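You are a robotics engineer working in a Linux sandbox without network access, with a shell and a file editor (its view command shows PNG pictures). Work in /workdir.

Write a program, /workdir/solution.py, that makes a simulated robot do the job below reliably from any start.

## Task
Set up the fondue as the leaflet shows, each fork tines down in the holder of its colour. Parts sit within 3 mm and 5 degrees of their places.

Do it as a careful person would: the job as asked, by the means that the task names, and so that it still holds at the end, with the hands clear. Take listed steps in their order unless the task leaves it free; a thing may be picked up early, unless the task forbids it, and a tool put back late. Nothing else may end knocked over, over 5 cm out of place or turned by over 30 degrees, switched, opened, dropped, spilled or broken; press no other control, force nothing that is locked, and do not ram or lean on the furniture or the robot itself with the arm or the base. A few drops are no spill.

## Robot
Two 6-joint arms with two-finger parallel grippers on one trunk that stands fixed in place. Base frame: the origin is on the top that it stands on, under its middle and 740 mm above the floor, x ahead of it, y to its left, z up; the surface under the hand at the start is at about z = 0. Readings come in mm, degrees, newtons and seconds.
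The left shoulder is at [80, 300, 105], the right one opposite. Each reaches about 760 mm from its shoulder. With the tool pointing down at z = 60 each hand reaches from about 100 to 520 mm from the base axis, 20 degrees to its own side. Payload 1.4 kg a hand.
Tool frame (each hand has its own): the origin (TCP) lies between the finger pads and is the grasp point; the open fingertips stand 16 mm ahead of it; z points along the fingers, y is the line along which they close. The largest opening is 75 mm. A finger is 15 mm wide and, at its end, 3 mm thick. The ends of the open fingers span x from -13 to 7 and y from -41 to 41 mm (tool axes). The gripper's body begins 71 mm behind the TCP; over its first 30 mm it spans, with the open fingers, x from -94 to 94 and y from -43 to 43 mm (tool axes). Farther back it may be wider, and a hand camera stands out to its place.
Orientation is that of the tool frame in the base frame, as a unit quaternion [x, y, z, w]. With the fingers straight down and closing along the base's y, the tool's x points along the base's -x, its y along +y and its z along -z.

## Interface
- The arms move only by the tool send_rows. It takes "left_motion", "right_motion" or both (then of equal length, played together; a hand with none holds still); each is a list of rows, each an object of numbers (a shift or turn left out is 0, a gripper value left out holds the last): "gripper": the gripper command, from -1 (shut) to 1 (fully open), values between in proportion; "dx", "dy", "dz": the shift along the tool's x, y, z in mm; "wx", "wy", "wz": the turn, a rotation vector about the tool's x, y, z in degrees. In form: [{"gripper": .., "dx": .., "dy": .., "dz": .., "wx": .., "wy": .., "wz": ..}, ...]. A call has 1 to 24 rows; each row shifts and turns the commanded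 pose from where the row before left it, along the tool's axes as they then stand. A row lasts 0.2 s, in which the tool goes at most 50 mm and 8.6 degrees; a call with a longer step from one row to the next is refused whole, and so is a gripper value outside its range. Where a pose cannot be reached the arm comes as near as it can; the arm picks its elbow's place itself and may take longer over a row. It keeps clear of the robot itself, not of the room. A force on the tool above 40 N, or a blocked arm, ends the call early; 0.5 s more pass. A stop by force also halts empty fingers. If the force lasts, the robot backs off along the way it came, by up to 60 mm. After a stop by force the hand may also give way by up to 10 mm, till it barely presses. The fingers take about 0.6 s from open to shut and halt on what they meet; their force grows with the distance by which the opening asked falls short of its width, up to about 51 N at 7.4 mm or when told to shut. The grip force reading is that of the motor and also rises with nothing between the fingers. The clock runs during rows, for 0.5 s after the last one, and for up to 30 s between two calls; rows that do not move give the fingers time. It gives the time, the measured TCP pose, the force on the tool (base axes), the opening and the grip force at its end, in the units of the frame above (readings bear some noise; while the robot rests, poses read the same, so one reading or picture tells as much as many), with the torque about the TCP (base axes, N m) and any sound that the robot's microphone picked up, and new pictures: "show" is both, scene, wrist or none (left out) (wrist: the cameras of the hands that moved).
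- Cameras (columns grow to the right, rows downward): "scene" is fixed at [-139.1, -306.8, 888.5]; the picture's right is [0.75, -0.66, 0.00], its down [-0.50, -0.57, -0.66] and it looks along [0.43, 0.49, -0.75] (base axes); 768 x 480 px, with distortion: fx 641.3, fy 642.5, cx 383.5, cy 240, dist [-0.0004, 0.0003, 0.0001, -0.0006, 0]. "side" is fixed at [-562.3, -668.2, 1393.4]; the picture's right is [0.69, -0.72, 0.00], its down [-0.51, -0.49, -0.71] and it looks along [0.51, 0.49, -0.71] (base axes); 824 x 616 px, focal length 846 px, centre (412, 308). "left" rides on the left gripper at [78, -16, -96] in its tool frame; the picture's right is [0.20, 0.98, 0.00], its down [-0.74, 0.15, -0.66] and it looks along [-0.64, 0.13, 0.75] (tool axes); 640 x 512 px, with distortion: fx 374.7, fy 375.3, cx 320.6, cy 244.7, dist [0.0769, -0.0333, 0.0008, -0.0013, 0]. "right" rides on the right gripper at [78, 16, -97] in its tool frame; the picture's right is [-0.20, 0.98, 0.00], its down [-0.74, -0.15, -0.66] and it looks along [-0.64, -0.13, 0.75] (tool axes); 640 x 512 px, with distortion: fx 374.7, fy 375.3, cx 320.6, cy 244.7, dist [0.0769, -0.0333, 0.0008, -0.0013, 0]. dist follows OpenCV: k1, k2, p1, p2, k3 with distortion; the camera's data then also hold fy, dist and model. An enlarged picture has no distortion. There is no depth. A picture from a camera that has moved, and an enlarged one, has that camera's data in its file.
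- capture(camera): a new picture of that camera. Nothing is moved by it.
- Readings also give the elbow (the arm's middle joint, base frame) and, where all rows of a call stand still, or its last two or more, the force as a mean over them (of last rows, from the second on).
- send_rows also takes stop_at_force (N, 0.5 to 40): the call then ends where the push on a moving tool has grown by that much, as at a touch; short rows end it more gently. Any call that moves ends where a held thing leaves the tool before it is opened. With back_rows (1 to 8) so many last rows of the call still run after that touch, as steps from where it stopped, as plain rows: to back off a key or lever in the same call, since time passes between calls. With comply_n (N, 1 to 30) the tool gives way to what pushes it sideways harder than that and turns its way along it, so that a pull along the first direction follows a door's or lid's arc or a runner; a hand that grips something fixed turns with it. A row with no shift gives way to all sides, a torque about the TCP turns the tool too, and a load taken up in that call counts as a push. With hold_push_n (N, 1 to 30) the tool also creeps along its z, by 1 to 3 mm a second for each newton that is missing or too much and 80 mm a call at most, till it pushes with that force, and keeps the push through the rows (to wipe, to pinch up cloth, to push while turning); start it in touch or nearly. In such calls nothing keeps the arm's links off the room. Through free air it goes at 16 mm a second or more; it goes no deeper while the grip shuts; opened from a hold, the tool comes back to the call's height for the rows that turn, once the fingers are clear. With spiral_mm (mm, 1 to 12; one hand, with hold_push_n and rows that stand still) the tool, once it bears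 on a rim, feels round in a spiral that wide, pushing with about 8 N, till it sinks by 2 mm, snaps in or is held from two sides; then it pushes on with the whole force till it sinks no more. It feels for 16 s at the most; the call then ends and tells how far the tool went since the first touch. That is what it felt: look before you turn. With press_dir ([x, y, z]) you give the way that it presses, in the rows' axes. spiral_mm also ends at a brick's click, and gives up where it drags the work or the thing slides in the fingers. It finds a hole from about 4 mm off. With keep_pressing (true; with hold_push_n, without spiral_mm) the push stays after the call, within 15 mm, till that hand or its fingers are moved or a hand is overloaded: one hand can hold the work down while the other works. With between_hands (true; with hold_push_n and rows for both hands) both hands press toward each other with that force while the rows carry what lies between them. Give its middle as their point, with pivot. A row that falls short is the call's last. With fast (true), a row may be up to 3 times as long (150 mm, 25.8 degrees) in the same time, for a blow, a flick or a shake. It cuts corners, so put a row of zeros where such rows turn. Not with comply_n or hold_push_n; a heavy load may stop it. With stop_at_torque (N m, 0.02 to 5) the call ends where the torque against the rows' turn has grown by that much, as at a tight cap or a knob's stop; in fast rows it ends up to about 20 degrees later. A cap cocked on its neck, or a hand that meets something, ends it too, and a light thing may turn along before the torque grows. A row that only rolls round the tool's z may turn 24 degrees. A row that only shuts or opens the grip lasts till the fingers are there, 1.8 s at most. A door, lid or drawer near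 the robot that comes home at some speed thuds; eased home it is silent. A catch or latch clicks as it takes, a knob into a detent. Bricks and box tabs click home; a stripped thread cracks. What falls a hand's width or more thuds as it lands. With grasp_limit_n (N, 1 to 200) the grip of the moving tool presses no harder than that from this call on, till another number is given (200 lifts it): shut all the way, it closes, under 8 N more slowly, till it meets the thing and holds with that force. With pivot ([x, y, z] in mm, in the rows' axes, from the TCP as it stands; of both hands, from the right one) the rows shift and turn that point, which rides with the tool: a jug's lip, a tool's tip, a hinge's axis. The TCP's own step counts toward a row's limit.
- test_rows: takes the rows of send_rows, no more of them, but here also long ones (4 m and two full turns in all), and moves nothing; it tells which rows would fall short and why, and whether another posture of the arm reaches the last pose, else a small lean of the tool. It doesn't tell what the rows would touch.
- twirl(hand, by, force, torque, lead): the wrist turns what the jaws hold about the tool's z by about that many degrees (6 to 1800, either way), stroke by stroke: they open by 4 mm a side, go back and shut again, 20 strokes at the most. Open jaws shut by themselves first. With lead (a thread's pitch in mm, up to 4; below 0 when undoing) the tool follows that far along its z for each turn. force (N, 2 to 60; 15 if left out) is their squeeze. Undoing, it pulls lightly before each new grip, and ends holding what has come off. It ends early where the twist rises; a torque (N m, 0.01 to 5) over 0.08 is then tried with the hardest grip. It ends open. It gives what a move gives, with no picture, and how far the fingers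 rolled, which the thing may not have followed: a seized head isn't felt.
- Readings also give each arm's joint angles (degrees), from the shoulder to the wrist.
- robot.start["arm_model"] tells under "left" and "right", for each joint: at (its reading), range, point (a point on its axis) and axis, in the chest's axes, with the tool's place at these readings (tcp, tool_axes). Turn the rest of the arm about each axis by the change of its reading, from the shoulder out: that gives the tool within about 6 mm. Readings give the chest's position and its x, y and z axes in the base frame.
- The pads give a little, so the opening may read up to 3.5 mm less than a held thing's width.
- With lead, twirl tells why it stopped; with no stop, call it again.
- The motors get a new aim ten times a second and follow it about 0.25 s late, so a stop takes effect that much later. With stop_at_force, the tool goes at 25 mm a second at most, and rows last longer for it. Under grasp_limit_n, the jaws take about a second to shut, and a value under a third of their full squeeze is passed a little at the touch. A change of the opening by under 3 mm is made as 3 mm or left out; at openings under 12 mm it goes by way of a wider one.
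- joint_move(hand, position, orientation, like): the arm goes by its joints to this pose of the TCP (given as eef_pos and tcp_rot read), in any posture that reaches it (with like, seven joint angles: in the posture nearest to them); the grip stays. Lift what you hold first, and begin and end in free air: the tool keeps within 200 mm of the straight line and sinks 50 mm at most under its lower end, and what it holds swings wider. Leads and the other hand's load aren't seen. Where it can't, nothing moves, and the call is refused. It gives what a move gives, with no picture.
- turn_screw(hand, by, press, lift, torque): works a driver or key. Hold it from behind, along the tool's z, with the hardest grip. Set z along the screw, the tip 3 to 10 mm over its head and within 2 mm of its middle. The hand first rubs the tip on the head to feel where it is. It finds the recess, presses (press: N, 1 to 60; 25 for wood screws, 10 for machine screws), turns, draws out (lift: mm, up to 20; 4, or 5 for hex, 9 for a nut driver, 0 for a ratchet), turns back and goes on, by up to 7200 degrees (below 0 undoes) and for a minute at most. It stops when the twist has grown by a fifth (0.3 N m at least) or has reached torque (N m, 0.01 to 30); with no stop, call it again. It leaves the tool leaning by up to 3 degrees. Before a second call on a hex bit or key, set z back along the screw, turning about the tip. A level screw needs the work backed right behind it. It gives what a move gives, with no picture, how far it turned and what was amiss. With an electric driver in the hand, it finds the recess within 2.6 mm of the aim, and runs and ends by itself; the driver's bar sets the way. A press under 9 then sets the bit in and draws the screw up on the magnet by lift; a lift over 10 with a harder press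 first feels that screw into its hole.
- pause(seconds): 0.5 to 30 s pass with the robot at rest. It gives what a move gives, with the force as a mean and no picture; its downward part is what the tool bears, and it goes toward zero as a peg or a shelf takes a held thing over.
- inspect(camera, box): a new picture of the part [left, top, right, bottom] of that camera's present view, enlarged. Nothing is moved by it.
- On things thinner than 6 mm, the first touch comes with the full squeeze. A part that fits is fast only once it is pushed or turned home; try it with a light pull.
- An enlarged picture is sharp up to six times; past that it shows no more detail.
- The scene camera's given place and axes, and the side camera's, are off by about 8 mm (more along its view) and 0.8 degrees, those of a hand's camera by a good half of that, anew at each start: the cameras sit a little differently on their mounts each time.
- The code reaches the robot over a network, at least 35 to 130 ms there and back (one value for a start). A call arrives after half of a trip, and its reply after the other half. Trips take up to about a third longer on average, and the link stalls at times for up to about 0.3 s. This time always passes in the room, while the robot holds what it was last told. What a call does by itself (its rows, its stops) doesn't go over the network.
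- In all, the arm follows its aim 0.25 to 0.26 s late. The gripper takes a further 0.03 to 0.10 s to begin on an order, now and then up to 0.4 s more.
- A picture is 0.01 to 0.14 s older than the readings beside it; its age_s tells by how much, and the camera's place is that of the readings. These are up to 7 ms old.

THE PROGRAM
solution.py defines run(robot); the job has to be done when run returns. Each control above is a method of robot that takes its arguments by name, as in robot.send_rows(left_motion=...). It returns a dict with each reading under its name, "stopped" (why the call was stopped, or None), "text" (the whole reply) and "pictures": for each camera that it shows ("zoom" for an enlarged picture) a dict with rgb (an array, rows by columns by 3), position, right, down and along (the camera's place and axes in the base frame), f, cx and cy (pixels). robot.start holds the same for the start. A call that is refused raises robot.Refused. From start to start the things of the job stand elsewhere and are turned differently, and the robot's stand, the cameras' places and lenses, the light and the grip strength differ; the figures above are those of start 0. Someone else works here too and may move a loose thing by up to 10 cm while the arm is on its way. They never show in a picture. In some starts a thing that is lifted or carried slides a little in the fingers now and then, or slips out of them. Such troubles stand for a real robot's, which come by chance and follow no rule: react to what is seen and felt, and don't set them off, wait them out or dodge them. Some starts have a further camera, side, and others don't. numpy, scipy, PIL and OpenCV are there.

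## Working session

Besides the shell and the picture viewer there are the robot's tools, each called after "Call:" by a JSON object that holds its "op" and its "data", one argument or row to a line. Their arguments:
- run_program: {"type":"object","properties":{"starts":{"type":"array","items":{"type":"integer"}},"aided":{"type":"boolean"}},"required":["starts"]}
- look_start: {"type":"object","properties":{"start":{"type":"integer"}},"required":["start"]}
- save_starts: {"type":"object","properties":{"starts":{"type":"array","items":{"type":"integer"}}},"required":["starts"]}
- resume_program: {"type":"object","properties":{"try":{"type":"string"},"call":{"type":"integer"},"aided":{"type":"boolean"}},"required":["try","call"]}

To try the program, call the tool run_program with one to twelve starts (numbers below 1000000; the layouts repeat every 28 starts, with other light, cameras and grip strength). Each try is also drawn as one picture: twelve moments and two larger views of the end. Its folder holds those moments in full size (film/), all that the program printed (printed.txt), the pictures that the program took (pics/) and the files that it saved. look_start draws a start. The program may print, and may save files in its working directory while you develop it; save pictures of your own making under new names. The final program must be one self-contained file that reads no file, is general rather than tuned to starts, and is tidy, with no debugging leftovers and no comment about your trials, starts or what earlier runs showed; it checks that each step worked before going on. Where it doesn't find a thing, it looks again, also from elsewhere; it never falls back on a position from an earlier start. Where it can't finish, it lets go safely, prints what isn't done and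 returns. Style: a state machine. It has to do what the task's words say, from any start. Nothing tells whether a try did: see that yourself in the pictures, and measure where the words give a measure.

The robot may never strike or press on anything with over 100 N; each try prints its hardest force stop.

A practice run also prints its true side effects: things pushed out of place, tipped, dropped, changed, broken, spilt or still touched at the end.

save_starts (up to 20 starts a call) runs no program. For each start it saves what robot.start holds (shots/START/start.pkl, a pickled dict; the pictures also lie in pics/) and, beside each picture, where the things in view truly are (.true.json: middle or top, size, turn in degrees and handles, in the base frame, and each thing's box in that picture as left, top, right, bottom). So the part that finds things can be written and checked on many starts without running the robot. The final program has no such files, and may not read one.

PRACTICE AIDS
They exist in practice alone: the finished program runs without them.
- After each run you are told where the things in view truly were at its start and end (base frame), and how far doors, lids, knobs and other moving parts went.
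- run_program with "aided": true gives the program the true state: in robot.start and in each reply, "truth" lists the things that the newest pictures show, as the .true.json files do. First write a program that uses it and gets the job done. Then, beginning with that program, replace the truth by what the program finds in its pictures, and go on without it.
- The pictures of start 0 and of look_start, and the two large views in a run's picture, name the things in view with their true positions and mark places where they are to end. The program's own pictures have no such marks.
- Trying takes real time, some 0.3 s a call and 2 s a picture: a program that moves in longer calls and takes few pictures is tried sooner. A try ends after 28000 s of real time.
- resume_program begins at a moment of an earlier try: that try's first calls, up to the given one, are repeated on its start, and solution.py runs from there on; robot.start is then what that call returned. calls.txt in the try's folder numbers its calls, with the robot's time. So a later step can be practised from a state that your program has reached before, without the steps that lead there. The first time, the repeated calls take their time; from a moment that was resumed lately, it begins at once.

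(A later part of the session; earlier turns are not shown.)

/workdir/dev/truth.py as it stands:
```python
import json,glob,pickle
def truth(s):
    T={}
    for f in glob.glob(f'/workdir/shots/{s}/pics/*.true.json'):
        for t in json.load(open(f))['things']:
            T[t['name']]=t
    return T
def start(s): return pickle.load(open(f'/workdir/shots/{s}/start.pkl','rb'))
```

View /workdir/view/sc0.png

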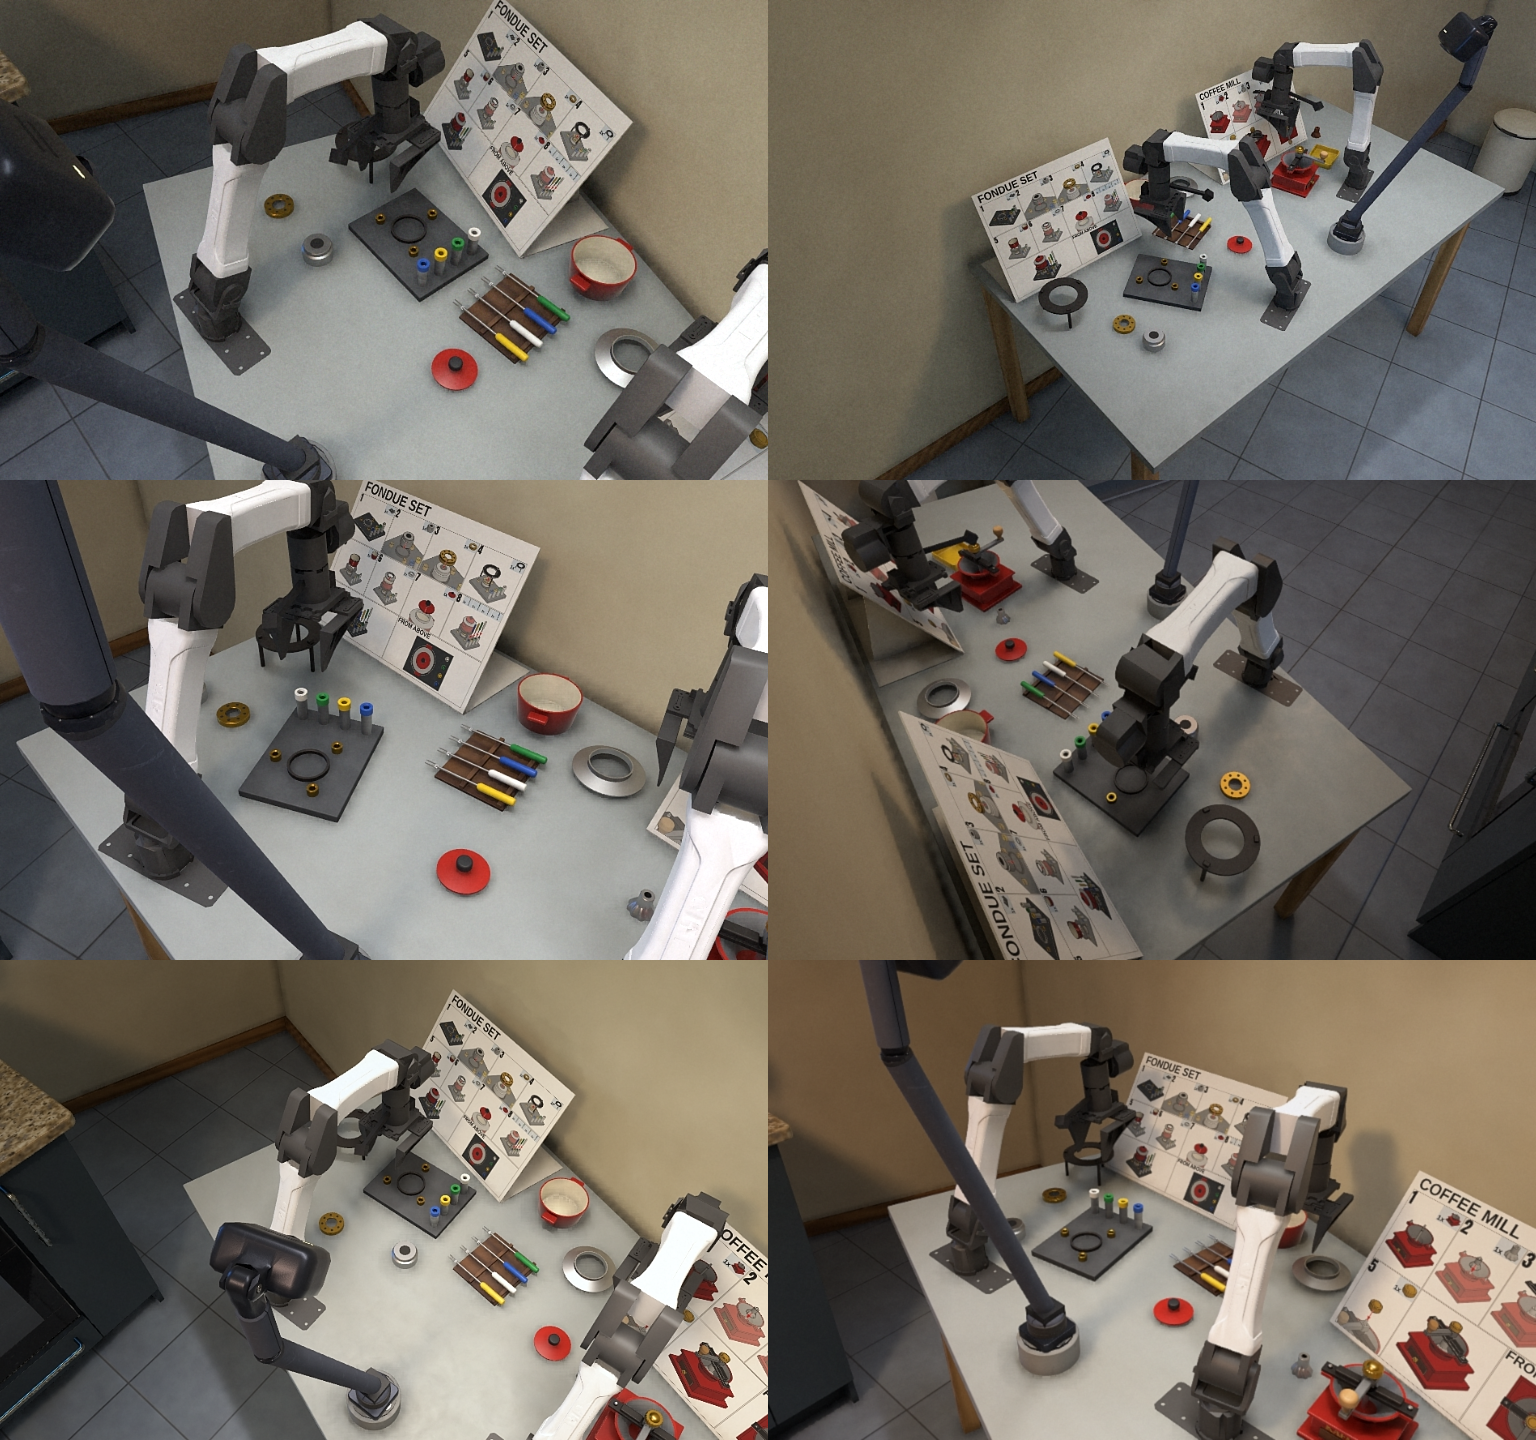

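View /workdir/view/sc6.png

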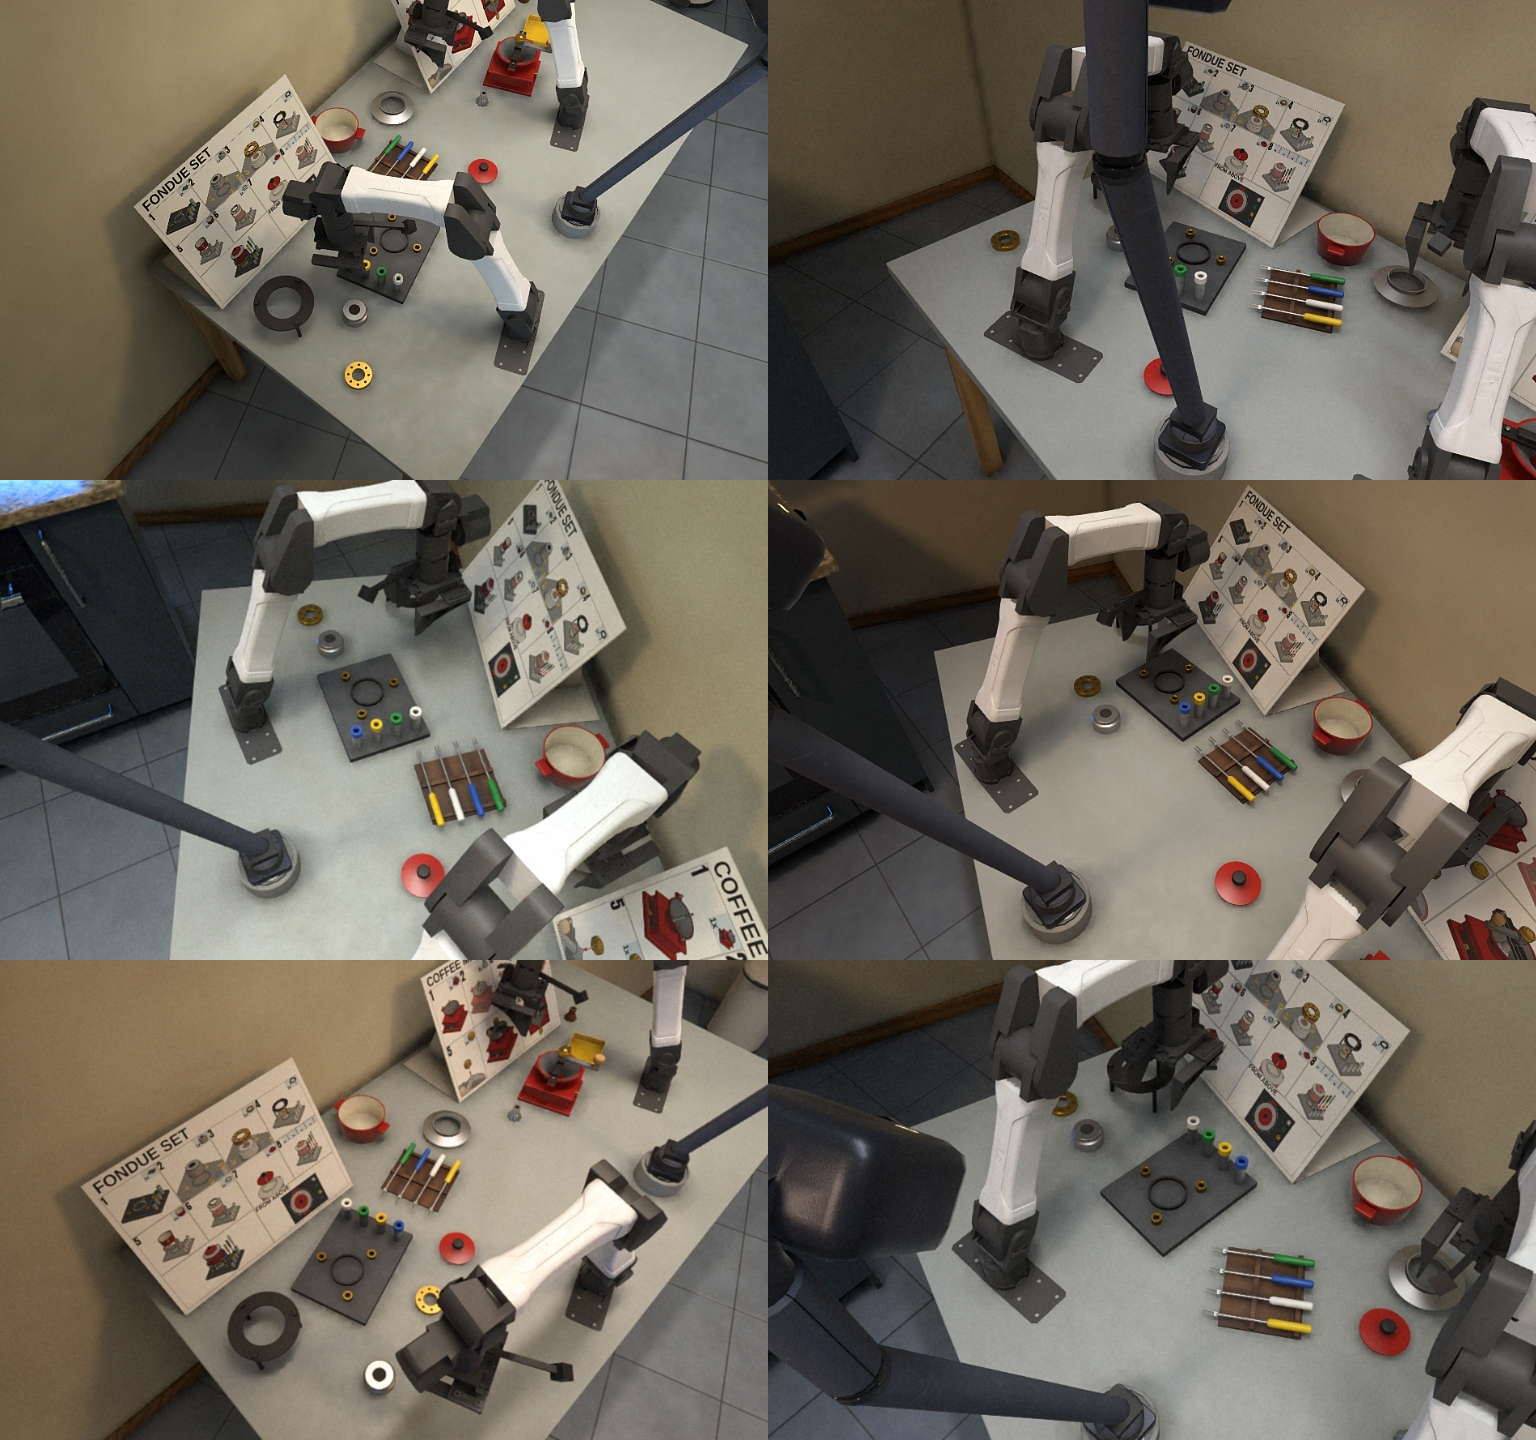

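```bash
cd /workdir/dev; python3 -c "
from truth import *
for s in range(28):
    T=truth(s); d=start(s)
    def f(n,y=False):
        if n not in T: return '   ?'.ljust(15 if y else 10)
        t=T[n]; return '%4d,%4d'%tuple(t['centre'][:2])+(' %4d'%t['yaw'] if y else '')+'|'
    print('%2d'%s,'sl',f('fondue slate',1),'bu',f('fondue burner'),'ri',f('flame ring'),'st',f('pot stand',1),'po',f('fondue pot',1),'gu',f('splash guard'),'li',f('fondue lid'),'Y',f('yellow fondue fork',1),'G',f('green fondue fork'),'mill',f('crank nut'), [round(v) for v in d['left_eef_pos']], [round(v) for v in d['right_eef_pos']])
for s in range(40):
    import json,glob
    L=set()
    for f in glob.glob(f'/workdir/shots/{s}/pics/*.true.json'):
        for t in json.load(open(f))['things']:
            if t['name'] in('leaflet','fork rest'): L.add((t['name'],tuple(t['centre']),t['yaw']))
    print(s,L)
"
```

```text
 0 sl  423, 213  -94| bu  271, 310| ri  287, 451| st  493, 435  -92| po  602, -53  -90| gu  508,-186| li  287, -15| Y  377,  -3    2| G  485,   0| mill  236,-406| [399, 297, 130] [400, -297, 130]
 1 sl  359, 401 -164| bu  289, 599| ri  381, 589| st  537, 627  -70| po  602, 147  -90| gu  533,  16| li  257, 167| Y  376, 199    0| G  484, 199| mill  236,-206| [400, 296, 115] [309, -296, 130]
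 2 sl  316, 226    9| bu  348, 506| ri  342, 409| st  531, 418  -71| po  601, -62  -90| gu  516,-191| li  230, -63| Y  381,  -8   -8| G  488, -23| mill  236,-406| [400, 296, 130] [399, -297, 131]
 3 sl  447, 227  -90| bu  289, 264| ri  331, 412| st  461, 460  -85| po  589, -56  -92| gu  538,-191| li  349,-189| Y  299, -14    5| G  406,  -6| mill  236,-406| [400, 296, 111] [399, -297, 131]
 4 sl  447, 227  -90| bu  287, 148| ri  253, 329| st  463, 448  -78| po  602, -53  -90| gu  504,-178| li  309,-201| Y  332,  -4   -9| G  439, -21| mill  236,-406| [400, 297, 130] [400, -296, 131]
 5 sl  275, 172    8| bu  181, 321| ri  348, 374| st  476, 387  -81| po  550,-105  -90| gu  486,-239| li  211, -93| Y  323, -59   -9| G  429, -77| mill  186,-456| [397, 296, 132] [390, -219, 131]
 6 sl  378, 214   83| bu  400, 384| ri  348, 507| st  537, 427  -70| po  602, -53  -90| gu  501,-188| li  232, -66| Y  370,   8  -15| G  474, -20| mill  236,-406| [400, 297, 117] [399, -297, 130]
 7 sl  354, 184 -177| bu  349, 333| ri  234, 528| st  475, 412  -99| po  552, -53  -90| gu  503,-184| li  103,  92| Y  323, -34   12| G  429, -11| mill  186,-406| [400, 297, 129] [390, -218, 131]
 8 sl  286, 222  -95| bu  271, 393| ri  265, 497| st  477, 428  -76| po  552, -53  -90| gu  494,-185| li  220,-120| Y  302,  14  -11| G  408,  -7| mill    ?       [400, 297, 134] [389, -219, 131]
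 9 sl  447, 227  -90| bu  284, 255| ri  316, 362| st  526, 438  -79| po  602, -59  -90| gu  536,-188| li  236,-146| Y  367,  16   -2| G  474,  12| mill  236,-406| [400, 296, 114] [400, -296, 131]
10 sl  497, 477  -90| bu  350, 655| ri  330, 484| st  561, 676 -102| po  645, 160  -99| gu  466,  76| li  326, 358| Y  407, 241   -1| G  515, 240| mill  286,-156| [187, 625, 117] [389, -219, 131]
11 sl  350, 200   -8| bu  328, 392| ri  357, 488| st  479, 401  -83| po  550, -61  -90| gu  472,-188| li  353,-186| Y  241, -39   31| G  333,  17| mill  186,-406| [399, 296, 135] [389, -219, 131]
12 sl  330, 236 -107| bu  376, 415| ri  265, 453| st  524, 402  -79| po  585, -62  -89| gu  532,-193| li  304,-158| Y  353,  -7    7| G  460,   5| mill  236,-406| [400, 296, 130] [399, -297, 131]
13 sl  393, 214  -89| bu  250, 385| ri  211, 501| st  458, 430  -63| po  552, -53  -90| gu  483,-189| li  307,-200| Y  268, -26   -3| G  376, -32| mill    ?       [399, 297, 120] [390, -219, 131]
14 sl  397, 227  -90| bu  344, 461| ri  228, 183| st  465, 413  -86| po  552, -53  -90| gu  532,-187| li  301,-153| Y  315,   8    3| G  423,  13| mill  186,-406| [400, 297, 135] [390, -218, 131]
15 sl  447, 227  -90| bu  317, 555| ri  337, 377| st  526, 432  -78| po  602, -53  -90| gu  475,-189| li  226,-143| Y  350, -24    9| G  457,  -8| mill  236,-406| [399, 296, 130] [399, -297, 131]
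16 sl  447, 227  -90| bu  284, 159| ri  291, 332| st  482, 440  -68| po  594, -58  -94| gu  522,-188| li  241,-158| Y  353, -33   35| G  441,  30| mill  236,-406| [400, 296, 113] [400, -297, 130]
17 sl  421, 215 -100| bu  264, 414| ri  369, 490| st  527, 432  -76| po  602, -53  -90| gu  515,-182| li  391,-141| Y  376,  -1    0| G  484,  -1| mill  236,-406| [221, 505, 138] [399, -297, 131]
18 sl  340, 247   81| bu  237, 508| ri  355, 420| st  537, 427  -70| po  591, -64  -90| gu  522,-188| li  312,-192| Y  280, -22    7| G  387,  -9| mill  236,-406| [399, 297, 131] [399, -297, 130]
19 sl  397, 227  -90| bu  233, 520| ri  334, 414| st  487, 427  -70| po  552, -53  -90| gu  514,-185| li  205, -18| Y  333,  13  -11| G  439,  -8| mill  186,-406| [399, 297, 120] [390, -218, 131]
20 sl  397, 227  -90| bu  303, 392| ri  178, 454| st  468, 441  -88| po  552, -53  -90| gu  499,-183| li  181, -22| Y  329, -31    8| G  436, -16| mill  186,-406| [399, 296, 136] [389, -219, 131]
21 sl  369, 206   22| bu  295, 386| ri  265, 493| st  502, 428  -61| po  602, -53  -90| gu  541,-186| li  364,-163| Y  386, -19    6| G  493,  -7| mill  236,-406| [400, 297, 130] [400, -297, 131]
22 sl  312, 213   21| bu  294, 384| ri  207, 433| st  488, 432  -80| po  552, -53  -90| gu  476,-184| li  251,-137| Y  333, -12    5| G  440,  -3| mill  186,-406| [400, 296, 130] [389, -219, 131]
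23 sl  397, 227  -90| bu  246, 214| ri  279, 525| st  419, 435  -76| po  552, -53  -90| gu  343,-178| li  133,   7| Y  326,   2    4| G  434,   9| mill  186,-406| [399, 297, 130] [390, -219, 131]
24 sl  380, 204   91| bu  264, 372| ri  309, 470| st  528, 430  -90| po  602, -53  -90| gu  529,-180| li  225, -61| Y  371, -14    8| G  478,   1| mill  236,-406| [400, 297, 116] [399, -297, 131]
25 sl  387, 184    0| bu  311, 434| ri  279, 325| st  517, 385  -99| po  602, -53  -90| gu  443,-170| li  281,-157| Y  389,   0    4| G  497,   8| mill  236,-406| [400, 297, 122] [400, -297, 131]
26 sl  366, 216  -17| bu  386, 521| ri  396, 413| st  537, 427  -70| po  598, -54  -89| gu  504,-191| li  240, -29| Y  381,   3   -4| G  489,  -5| mill  236,-406| [400, 297, 130] [399, -296, 130]
27 sl  447, 227  -90| bu  274, 180| ri  256, 310| st  423, 441  -81| po  602, -53  -90| gu  502,-184| li  240,-136| Y  311,   3   -5| G  418,  -7| mill  236,-406| [400, 296, 131] [399, -297, 131]
0 {('leaflet', (448.0, -497.0, 133.0), -110.0)}
1 {('leaflet', (444.0, -296.0, 133.0), -109.0)}
2 {('leaflet', (446.0, -496.0, 133.0), -109.0)}
3 {('leaflet', (445.0, -496.0, 133.0), -109.0)}
4 {('leaflet', (448.0, -496.0, 133.0), -110.0)}
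5 {('fork rest', (376.0, -75.0, 6.0), -99.0), ('leaflet', (612.0, 176.0, 133.0), -94.0)}
6 {('leaflet', (444.0, -496.0, 133.0), -109.0)}
7 {('fork rest', (378.0, -29.0, 6.0), -78.0), ('leaflet', (644.0, 232.0, 133.0), -109.0), ('leaflet', (394.0, -496.0, 133.0), -109.0)}
8 {('fork rest', (355.0, -3.0, 6.0), -101.0), ('leaflet', (644.0, 232.0, 133.0), -109.0), ('leaflet', (394.0, -496.0, 133.0), -109.0)}
9 {('leaflet', (448.0, -496.0, 133.0), -110.0)}
10 {('leaflet', (494.0, -246.0, 133.0), -109.0)}
11 {('leaflet', (394.0, -496.0, 133.0), -109.0), ('leaflet', (644.0, 232.0, 133.0), -109.0), ('fork rest', (291.0, -16.0, 6.0), -59.0)}
12 {('leaflet', (444.0, -496.0, 133.0), -109.0)}
13 {('fork rest', (323.0, -36.0, 6.0), -93.0), ('leaflet', (644.0, 232.0, 133.0), -109.0), ('leaflet', (394.0, -496.0, 133.0), -109.0)}
14 {('leaflet', (644.0, 232.0, 133.0), -109.0), ('leaflet', (394.0, -496.0, 133.0), -109.0), ('fork rest', (370.0, 4.0, 6.0), -87.0)}
15 {('leaflet', (444.0, -496.0, 133.0), -109.0)}
16 {('leaflet', (448.0, -496.0, 133.0), -110.0)}
17 {('leaflet', (444.0, -496.0, 133.0), -109.0)}
18 {('leaflet', (444.0, -496.0, 133.0), -109.0)}
19 {('leaflet', (394.0, -496.0, 133.0), -109.0), ('fork rest', (386.0, -4.0, 6.0), -101.0), ('leaflet', (646.0, 235.0, 133.0), -109.0)}
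20 {('leaflet', (644.0, 232.0, 133.0), -109.0), ('leaflet', (394.0, -496.0, 133.0), -109.0), ('fork rest', (384.0, -30.0, 6.0), -82.0)}
21 {('leaflet', (448.0, -497.0, 133.0), -110.0)}
22 {('fork rest', (388.0, -14.0, 6.0), -85.0), ('leaflet', (644.0, 232.0, 133.0), -109.0)}
23 {('fork rest', (382.0, -1.0, 6.0), -86.0), ('leaflet', (644.0, 232.0, 133.0), -109.0), ('leaflet', (394.0, -496.0, 133.0), -109.0)}
24 {('leaflet', (449.0, -497.0, 133.0), -110.0)}
25 {('leaflet', (448.0, -496.0, 133.0), -110.0)}
26 {('leaflet', (448.0, -496.0, 133.0), -110.0)}
27 {('leaflet', (447.0, -497.0, 133.0), -110.0)}
28 {('leaflet', (448.0, -497.0, 133.0), -110.0)}
29 {('leaflet', (444.0, -296.0, 133.0), -109.0)}
30 {('leaflet', (446.0, -496.0, 133.0), -109.0)}
31 {('leaflet', (445.0, -496.0, 133.0), -109.0), ('leaflet', (694.0, 232.0, 133.0), -109.0)}
32 {('leaflet', (448.0, -496.0, 133.0), -110.0), ('leaflet', (694.0, 232.0, 133.0), -109.0)}
33 {('fork rest', (376.0, -75.0, 6.0), -99.0), ('leaflet', (612.0, 176.0, 133.0), -94.0)}
34 {('leaflet', (444.0, -496.0, 133.0), -109.0)}
35 {('fork rest', (378.0, -29.0, 6.0), -78.0), ('leaflet', (644.0, 232.0, 133.0), -109.0), ('leaflet', (394.0, -496.0, 133.0), -109.0)}
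36 {('fork rest', (355.0, -3.0, 6.0), -101.0), ('leaflet', (644.0, 232.0, 133.0), -109.0)}
37 {('leaflet', (449.0, -497.0, 133.0), -110.0), ('leaflet', (694.0, 232.0, 133.0), -109.0)}
38 {('leaflet', (494.0, -246.0, 133.0), -109.0)}
39 {('leaflet', (394.0, -496.0, 133.0), -109.0), ('leaflet', (644.0, 232.0, 133.0), -109.0), ('fork rest', (291.0, -16.0, 6.0), -59.0)}
```

```bash
cd /workdir; cat > solution.py <<'E'
import numpy as np
from PIL import Image
def run(robot):
    print([m for m in dir(robot) if not m.startswith('_')])
    B=[[320,20,550,240],[330,20,450,130],[430,50,550,160],[400,130,510,235],[220,180,400,350],[410,220,570,340],[500,180,660,330],[420,350,510,430]]
    for b in B:
        r=robot.inspect(camera='scene',box=b)
        print(r['text'], {k:(v if k!='rgb' else v.shape) for k,v in r['pictures']['zoom'].items()})
E
```

```text
(no output)
```

Call:
{"op": "run_program", "data": {
  "starts": [2],
  "aided": true
}}

```text
start 2: the program ran to its end; ended at 1 s after 8 calls; force stops 0; side effects: none; picture: runs/003_start2/film.png
truly, at the start (base frame, mm): fondue slate middle [316.0, 226.0, 34.0], turned 9.0 degrees; blue fondue fork middle [453.0, -18.0, 15.0], turned -8.0 degrees; yellow fondue fork middle [381.0, -8.0, 15.0], turned -8.0 degrees; green fondue fork middle [488.0, -23.0, 15.0], turned -8.0 degrees; white fondue fork middle [417.0, -13.0, 15.0], turned -8.0 degrees; fondue burner middle [348.0, 506.0, 16.0], turned -87.0 degrees; flame ring middle [342.0, 409.0, 6.0], turned 108.0 degrees; pot stand middle [531.0, 418.0, 36.0], turned -71.0 degrees; fondue pot middle [601.0, -62.0, 28.0], turned -90.0 degrees; splash guard middle [516.0, -191.0, 12.0], turned -93.0 degrees; fondue lid middle [230.0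, -63.0, 15.0], turned -64.0 degrees; new cone middle [288.0, -286.0, 17.0], turned -90.0 degrees; crank nut middle [236.0, -406.0, 125.0], turned -90.0 degrees; bridge bar middle [236.0, -406.0, 93.0], turned -90.0 degrees; leaflet middle [446.0, -496.0, 133.0], turned -109.0 degrees; coffee mill middle [236.0, -406.0, 63.0], turned -90.0 degrees
truly, at the end (base frame, mm): fondue slate middle [316.0, 226.0, 34.0], turned 9.0 degrees; blue fondue fork middle [453.0, -18.0, 15.0], turned -8.0 degrees; yellow fondue fork middle [381.0, -8.0, 15.0], turned -8.0 degrees; green fondue fork middle [488.0, -23.0, 15.0], turned -8.0 degrees; white fondue fork middle [417.0, -13.0, 15.0], turned -8.0 degrees; fondue burner middle [348.0, 506.0, 16.0], turned -87.0 degrees; flame ring middle [342.0, 409.0, 6.0], turned 108.0 degrees; pot stand middle [531.0, 418.0, 36.0], turned -71.0 degrees; fondue pot middle [601.0, -62.0, 28.0], turned -90.0 degrees; splash guard middle [516.0, -191.0, 12.0], turned -93.0 degrees; fondue lid middle [230.0, -63.0, 15.0], turned -64.0 degrees; new cone middle [288.0, -286.0, 17.0], turned -90.0 degrees; crank nut middle [236.0, -406.0, 125.0], turned -90.0 degrees; bridge bar middle [236.0, -406.0, 93.0], turned -90.0 degrees; leaflet middle [446.0, -496.0, 133.0], turned -109.0 degrees; coffee mill middle [236.0, -406.0, 63.0], turned -90.0 degrees
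['Refused', 'start']
2.18 times; it has an f, cx and cy of its own {'position': array([-284.1, -205. ,  709.2]), 'right': array([ 0.4635, -0.8861,  0.    ]), 'down': array([-0.5769, -0.3017, -0.759 ]), 'along': array([ 0.6726,  0.3518, -0.6511]), 'f': 1401.2, 'cx': 271.3, 'cy': 479.9, 'age_s': 0.056, 'rgb': (480, 768, 3)}
4.37 times; it has an f, cx and cy of its own {'position': array([-284.1, -205. ,  709.2]), 'right': array([ 0.4635, -0.8861,  0.    ]), 'down': array([-0.5769, -0.3017, -0.759 ]), 'along': array([ 0.6726,  0.3518, -0.6511]), 'f': 2803.4, 'cx': 355.3, 'cy': 959.9, 'age_s': 0.05, 'rgb': (480, 768, 3)}
4.37 times; it has an f, cx and cy of its own {'position': array([-284.1, -205. ,  709.2]), 'right': array([ 0.4635, -0.8861,  0.    ]), 'down': array([-0.5769, -0.3017, -0.759 ]), 'along': array([ 0.6726,  0.3518, -0.6511]), 'f': 2801.4, 'cx': -81.6, 'cy': 828.8, 'age_s': 0.063, 'rgb': (480, 768, 3)}
4.58 times; it has an f, cx and cy of its own {'position': array([-284.1, -205. ,  709.2]), 'right': array([ 0.4635, -0.8861,  0.    ]), 'down': array([-0.5769, -0.3017, -0.759 ]), 'along': array([ 0.6726,  0.3518, -0.6511]), 'f': 2937.6, 'cx': 56.2, 'cy': 502.9, 'age_s': 0.066, 'rgb': (480, 768, 3)}
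2.83 times; it has an f, cx and cy of its own {'position': array([-284.1, -205. ,  709.2]), 'right': array([ 0.4635, -0.8861,  0.    ]), 'down': array([-0.5769, -0.3017, -0.759 ]), 'along': array([ 0.6726,  0.3518, -0.6511]), 'f': 1814.1, 'cx': 591.7, 'cy': 169.3, 'age_s': 0.079, 'rgb': (480, 768, 3)}
4.01 times; it has an f, cx and cy of its own {'position': array([-284.1, -205. ,  709.2]), 'right': array([ 0.4635, -0.8861,  0.    ]), 'down': array([-0.5769, -0.3017, -0.759 ]), 'along': array([ 0.6726,  0.3518, -0.6511]), 'f': 2568.6, 'cx': -43.0, 'cy': 80.0, 'age_s': 0.073, 'rgb': (480, 768, 3)}
3.20 times; it has an f, cx and cy of its own {'position': array([-284.1, -205. ,  709.2]), 'right': array([ 0.4635, -0.8861,  0.    ]), 'down': array([-0.5769, -0.3017, -0.759 ]), 'along': array([ 0.6726,  0.3518, -0.6511]), 'f': 2054.1, 'cx': -245.9, 'cy': 192.0, 'age_s': 0.096, 'rgb': (480, 768, 3)}
6.01 times; it has an f, cx and cy of its own {'position': array([-284.1, -205. ,  709.2]), 'right': array([ 0.4635, -0.8861,  0.    ]), 'down': array([-0.5769, -0.3017, -0.759 ]), 'along': array([ 0.6726,  0.3518, -0.6511]), 'f': 3854.3, 'cx': -106.1, 'cy': -660.0, 'age_s': 0.089, 'rgb': (480, 768, 3)}
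```

```bash
cd /workdir; ls -R runs | head -60; cat runs/003_start2/calls.txt; python3 -c "
import glob,numpy as np
from PIL import Image
fs=sorted(f for f in glob.glob('runs/003_start2/pics/*zoom.png'))
ims=[np.array(Image.open(f).convert('RGB')) for f in fs]
for k in (0,4): Image.fromarray(np.vstack([np.hstack(ims[k:k+2]),np.hstack(ims[k+2:k+4])])).save(f'view/z{k}.png')
"
```

```text
runs:
003_start2

runs/003_start2:
calls.txt
film
film.png
pics
printed.txt
solution.py

runs/003_start2/film:
00_0s.png
01_0s.png
02_0s.png
03_0s.png
04_0s.png
05_0s.png
06_1s.png
07_1s.png
08_1s.png
09_1s.png
10_1s.png
11_1s.png

runs/003_start2/pics:
000_left.json
000_left.png
000_right.json
000_right.png
000_scene.json
000_scene.png
000_side.json
000_side.png
001_zoom.json
001_zoom.png
002_zoom.json
002_zoom.png
003_zoom.json
003_zoom.png
004_zoom.json
004_zoom.png
005_zoom.json
005_zoom.png
006_zoom.json
006_zoom.png
007_zoom.json
007_zoom.png
008_zoom.json
008_zoom.png
1 0.1 s inspect
2 0.1 s inspect
3 0.2 s inspect
4 0.3 s inspect
5 0.4 s inspect
6 0.4 s inspect
7 0.5 s inspect
8 0.6 s inspect
```

View /workdir/view/z0.png

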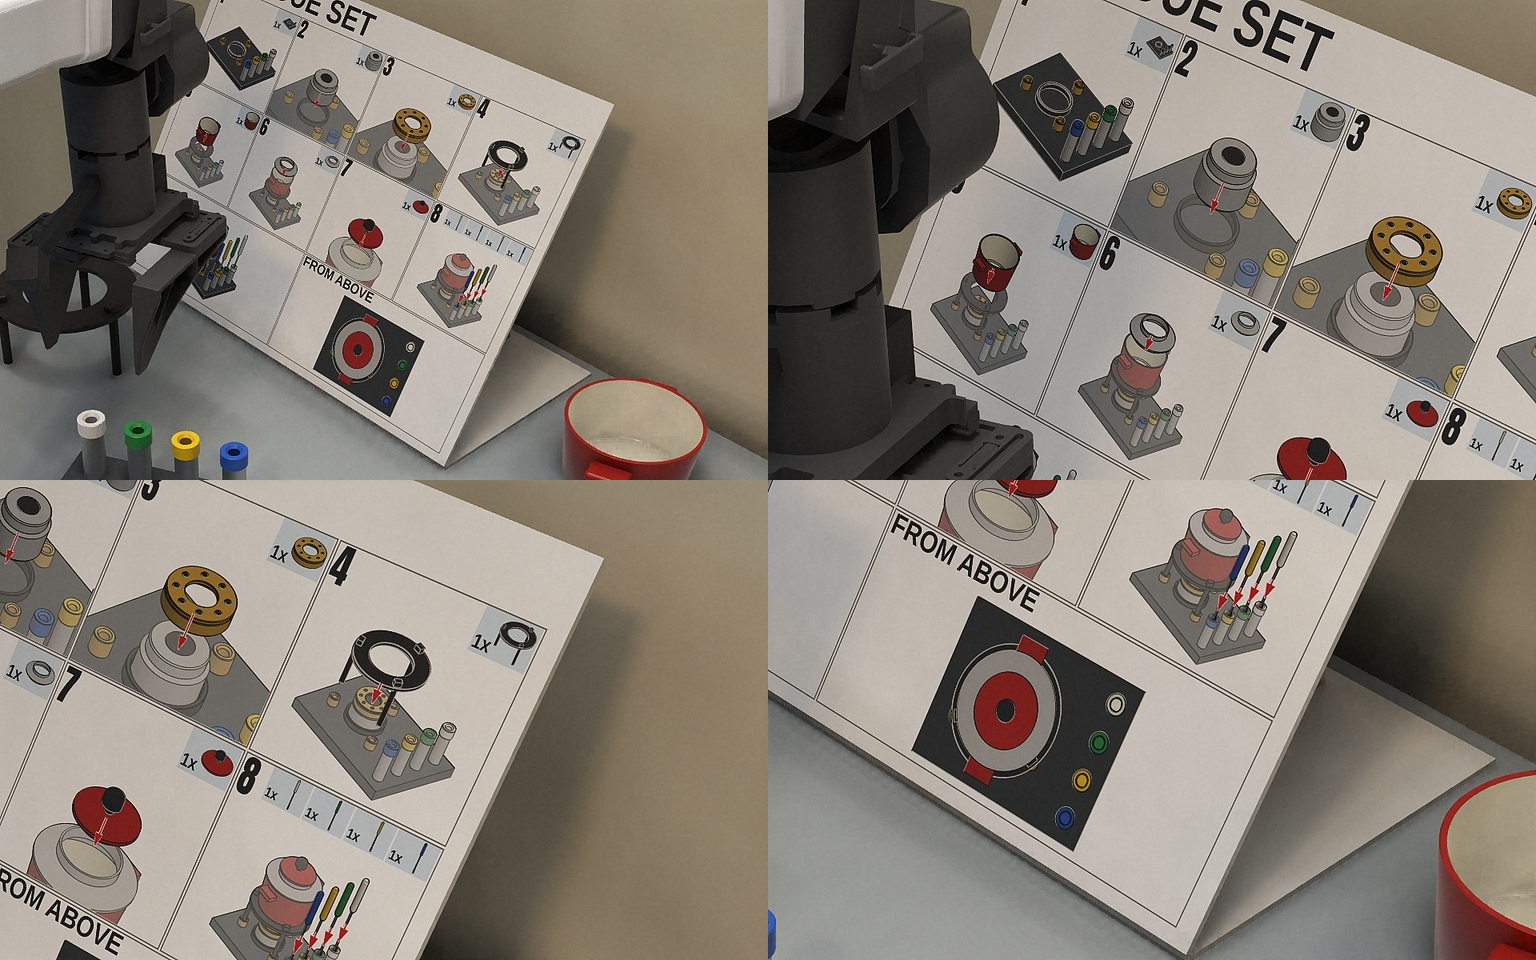

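View /workdir/view/z4.png

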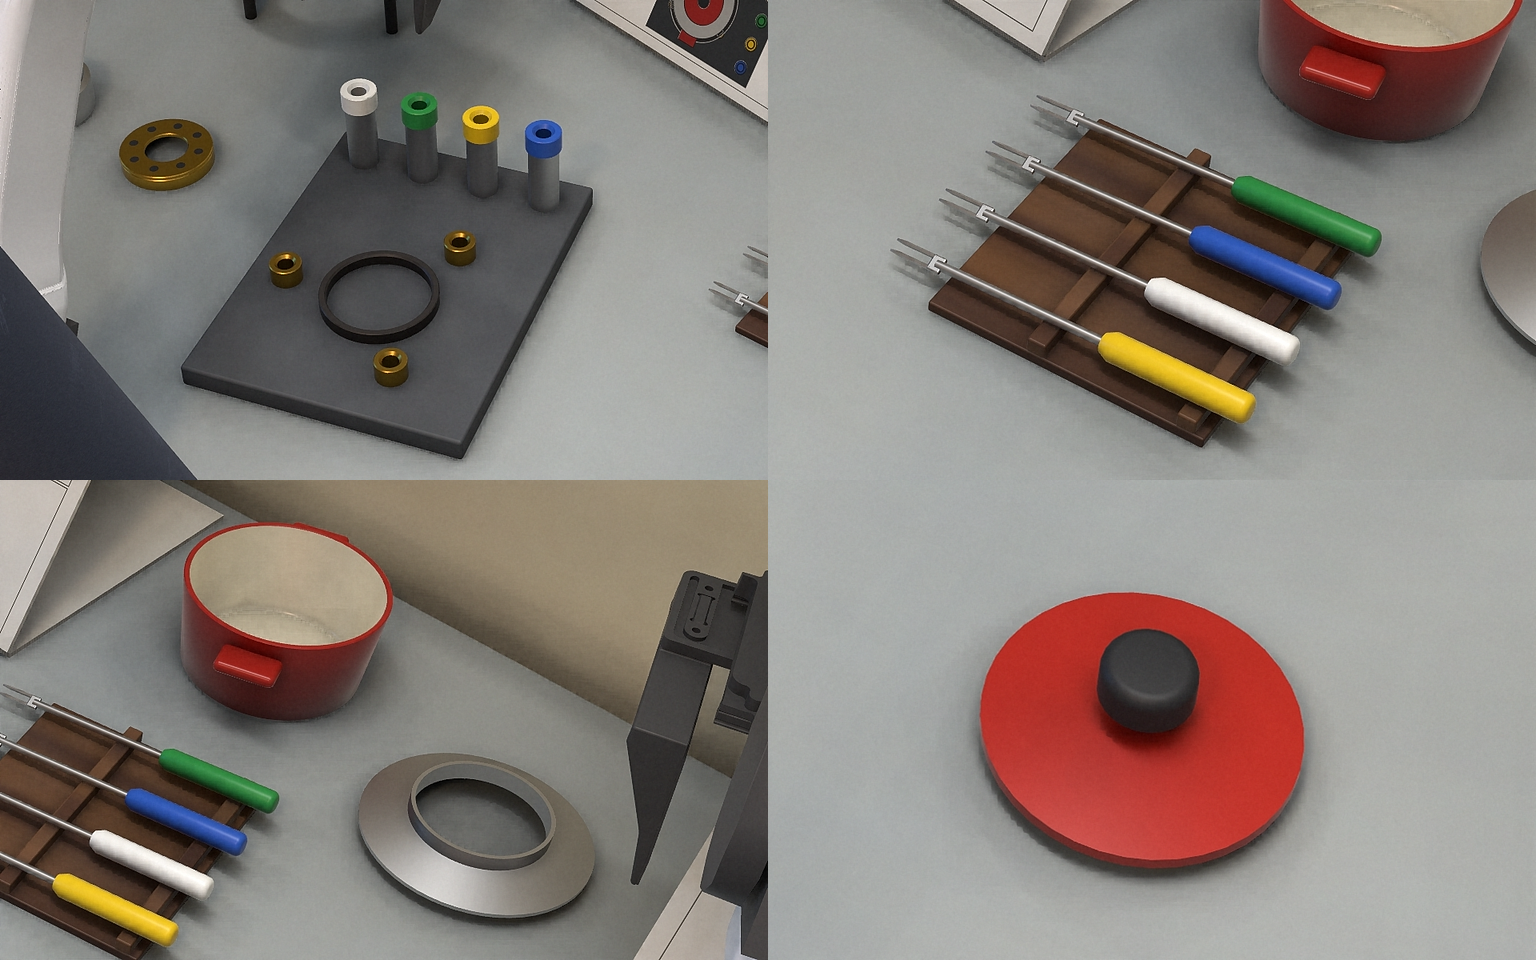

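View /workdir/runs/003_start2/film.png

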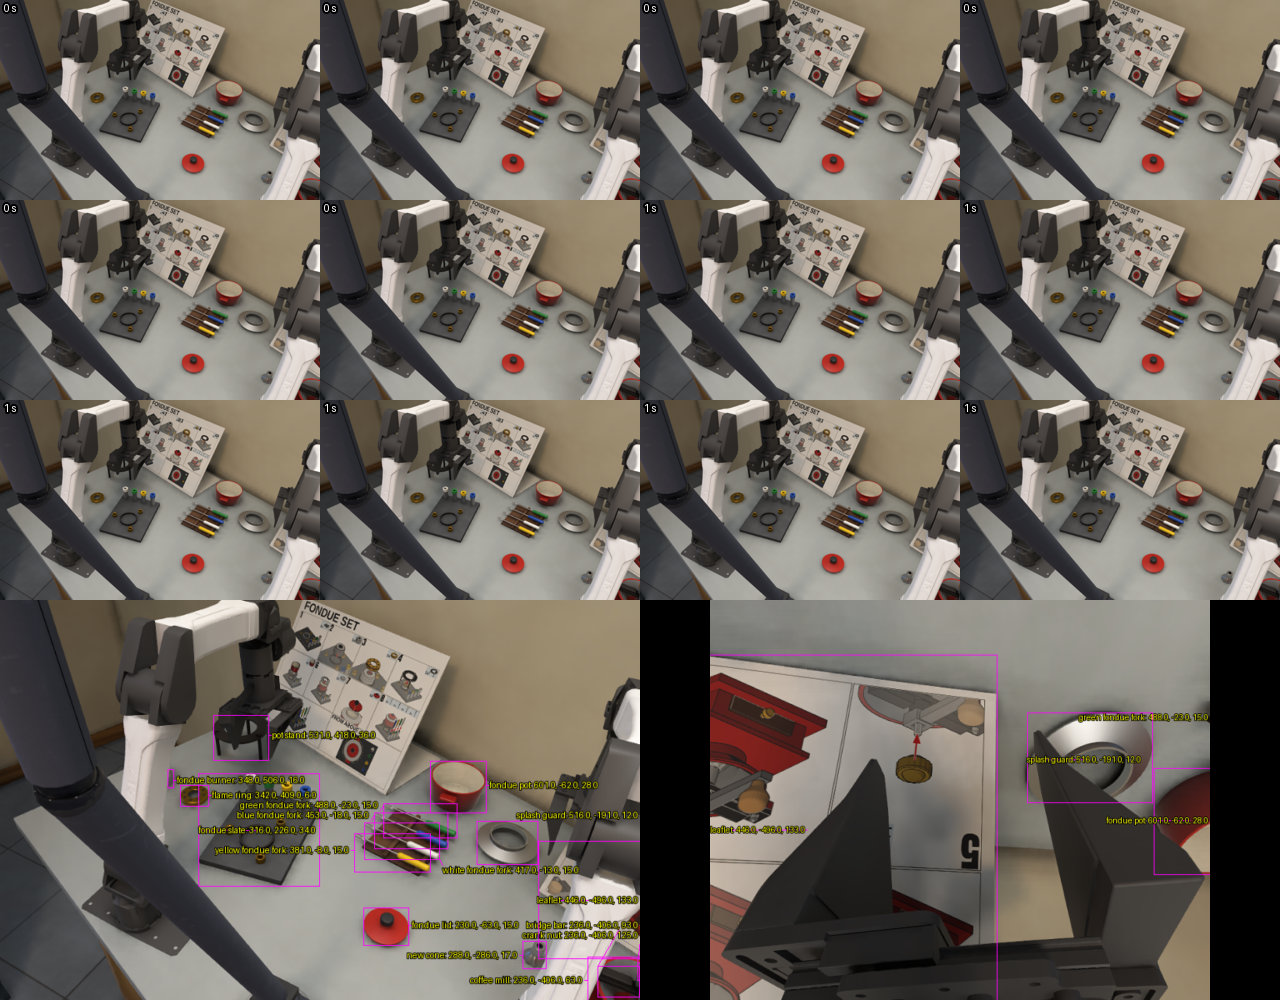

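Call:
{"op": "run_program", "data": {
  "starts": [0],
  "aided": true
}}

```text
start 0: the program ran to its end; ended at 15 s after 19 calls; force stops 0; side effects: none; picture: runs/004_start0/film.png
truly, at the start (base frame, mm): fondue slate middle [423.0, 213.0, 34.0], turned -94.0 degrees; blue fondue fork middle [449.0, -1.0, 15.0], turned 2.0 degrees; yellow fondue fork middle [377.0, -3.0, 15.0], turned 2.0 degrees; green fondue fork middle [485.0, 0.0, 15.0], turned 2.0 degrees; white fondue fork middle [413.0, -2.0, 15.0], turned 2.0 degrees; fondue burner middle [271.0, 310.0, 16.0], turned -168.0 degrees; flame ring middle [287.0, 451.0, 6.0], turned 90.0 degrees; pot stand middle [493.0, 435.0, 36.0], turned -92.0 degrees; fondue pot middle [602.0, -53.0, 28.0], turned -90.0 degrees; splash guard middle [508.0, -186.0, 12.0], turned -91.0 degrees; fondue lid middle [287.0, -15.0, 15.0], turned 153.0 degrees; new cone middle [288.0, -286.0, 17.0], turned -90.0 degrees; crank nut middle [236.0, -406.0, 125.0], turned -90.0 degrees; bridge bar middle [236.0, -406.0, 93.0], turned -90.0 degrees; leaflet middle [448.0, -497.0, 133.0], turned -110.0 degrees; coffee mill middle [236.0, -406.0, 63.0], turned -90.0 degrees
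truly, at the end (base frame, mm): fondue slate middle [423.0, 213.0, 34.0], turned -94.0 degrees; blue fondue fork middle [449.0, -1.0, 15.0], turned 2.0 degrees; yellow fondue fork middle [377.0, -3.0, 15.0], turned 2.0 degrees; green fondue fork middle [485.0, 0.0, 15.0], turned 2.0 degrees; white fondue fork middle [413.0, -2.0, 15.0], turned 2.0 degrees; fondue burner middle [271.0, 310.0, 16.0], turned -168.0 degrees; flame ring middle [287.0, 451.0, 6.0], turned 90.0 degrees; pot stand middle [493.0, 435.0, 36.0], turned -92.0 degrees; fondue pot middle [602.0, -53.0, 28.0], turned -90.0 degrees; splash guard middle [508.0, -186.0, 12.0], turned -91.0 degrees; fondue lid middle [287.0, -15.0, 15.0], turned 153.0 degrees; new cone middle [288.0, -286.0, 17.0], turned -90.0 degrees; crank nut middle [236.0, -406.0, 125.0], turned -90.0 degrees; bridge bar middle [236.0, -406.0, 93.0], turned -90.0 degrees; leaflet middle [448.0, -497.0, 133.0], turned -110.0 degrees; coffee mill middle [236.0, -406.0, 63.0], turned -90.0 degrees
x and cy of its own {'position': array([320. , 281. , 225.5]), 'right': array([-0.2164,  0.9763, -0.0101]), 'down': array([0.7322, 0.1691, 0.6598]), 'along': array([ 0.6459,  0.1354, -0.7513]), 'f': 1205.0, 'cx': 321.5, 'cy': 270.9, 'age_s': 0.1, 'rgb': (512, 640, 3)}
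[{'name': 'fondue slate', 'centre': [423.0, 213.0, 34.0], 'size': [210.0, 160.0, 68.0], 'yaw': -94.0, 'tilt': 0, 'foot_top_z': [0.0, 68.0]}, {'name': 'blue fondue fork', 'centre': [449.0, -1.0, 15.0], 'size': [12.0, 12.0, 157.0], 'yaw': 2.0, 'tilt': 87, 'foot_top_z': [2.0, 27.0]}, {'name': 'yellow fondue fork', 'centre': [377.0, -3.0, 15.0], 'size': [12.0, 12.0, 157.0], 'yaw': 2.0, 'tilt': 87, 'foot_top_z': [2.0, 27.0]}, {'name': 'green fondue fork', 'centre': [485.0, 0.0, 15.0], 'size': [12.0, 12.0, 157.0], 'yaw': 2.0, 'tilt': 87, 'foot_top_z': [2.0, 27.0]}, {'name': 'white fondue fork', 'centre': [413.0, -2.0, 15.0], 'size': [12.0, 12.0, 157.0], 'yaw': 2.0, 'tilt': 87, 'foot_top_z': [2.0, 27.0]}, {'name': 'fondue burner', 'centre': [271.0, 310.0, 16.0], 'size': [56.0, 56.0, 32.0], 'yaw': -168.0, 'tilt': 0, 'foot_top_z': [0.0, 32.0]}, {'name': 'flame ring', 'centre': [287.0, 451.0, 6.0], 'size': [56.0, 56.0, 11.0], 'yaw': 90.0, 'tilt': 0, 'foot_top_z': [0.0, 11.0]}, {'name': 'pot stand', 'centre': [493.0, 435.0, 36.0], 'size': [124.0, 124.0, 71.0], 'yaw': -92.0, 'tilt': 0, 'foot_top_z': [0.0, 71.0]}, {'name': 'fondue pot', 'centre': [602.0, -53.0, 28.0], 'size': [106.0, 140.0, 56.0], 'yaw': -90.0, 'tilt': 0, 'foot_top_z': [0.0, 56.0]}, {'name': 'splash guard', 'centre': [508.0, -186.0, 12.0], 'size': [112.0, 112.0, 24.0], 'yaw': -91.0, 'tilt': 0, 'foot_top_z': [0.0, 24.0]}, {'name': 'fondue lid', 'centre': [287.0, -15.0, 15.0], 'size': [72.0, 72.0, 29.0], 'yaw': 153.0, 'tilt': 0, 'foot_top_z': [0.0, 29.0]}, {'name': 'new cone', 'centre': [288.0, -286.0, 17.0], 'size': [34.0, 34.0, 33.0], 'yaw': -90.0, 'tilt': 0, 'foot_top_z': [0.0, 33.0]}, {'name': 'crank nut', 'centre': [236.0, -406.0, 125.0], 'size': [27.0, 27.0, 20.0], 'yaw': -90.0, 'tilt': 0, 'foot_top_z': [114.0, 135.0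]}, {'name': 'bridge bar', 'centre': [236.0, -406.0, 93.0], 'size': [134.0, 18.0, 18.0], 'yaw': -90.0, 'tilt': 0, 'foot_top_z': [84.0, 102.0]}, {'name': 'leaflet', 'centre': [448.0, -497.0, 133.0], 'size': [420.0, 193.0, 265.0], 'yaw': -110.0, 'tilt': 0, 'foot_top_z': [0.0, 265.0]}, {'name': 'coffee mill', 'centre': [236.0, -406.0, 63.0], 'size': [134.0, 130.0, 125.0], 'yaw': -90.0, 'tilt': 0, 'foot_top_z': [0.0, 125.0]}]
```

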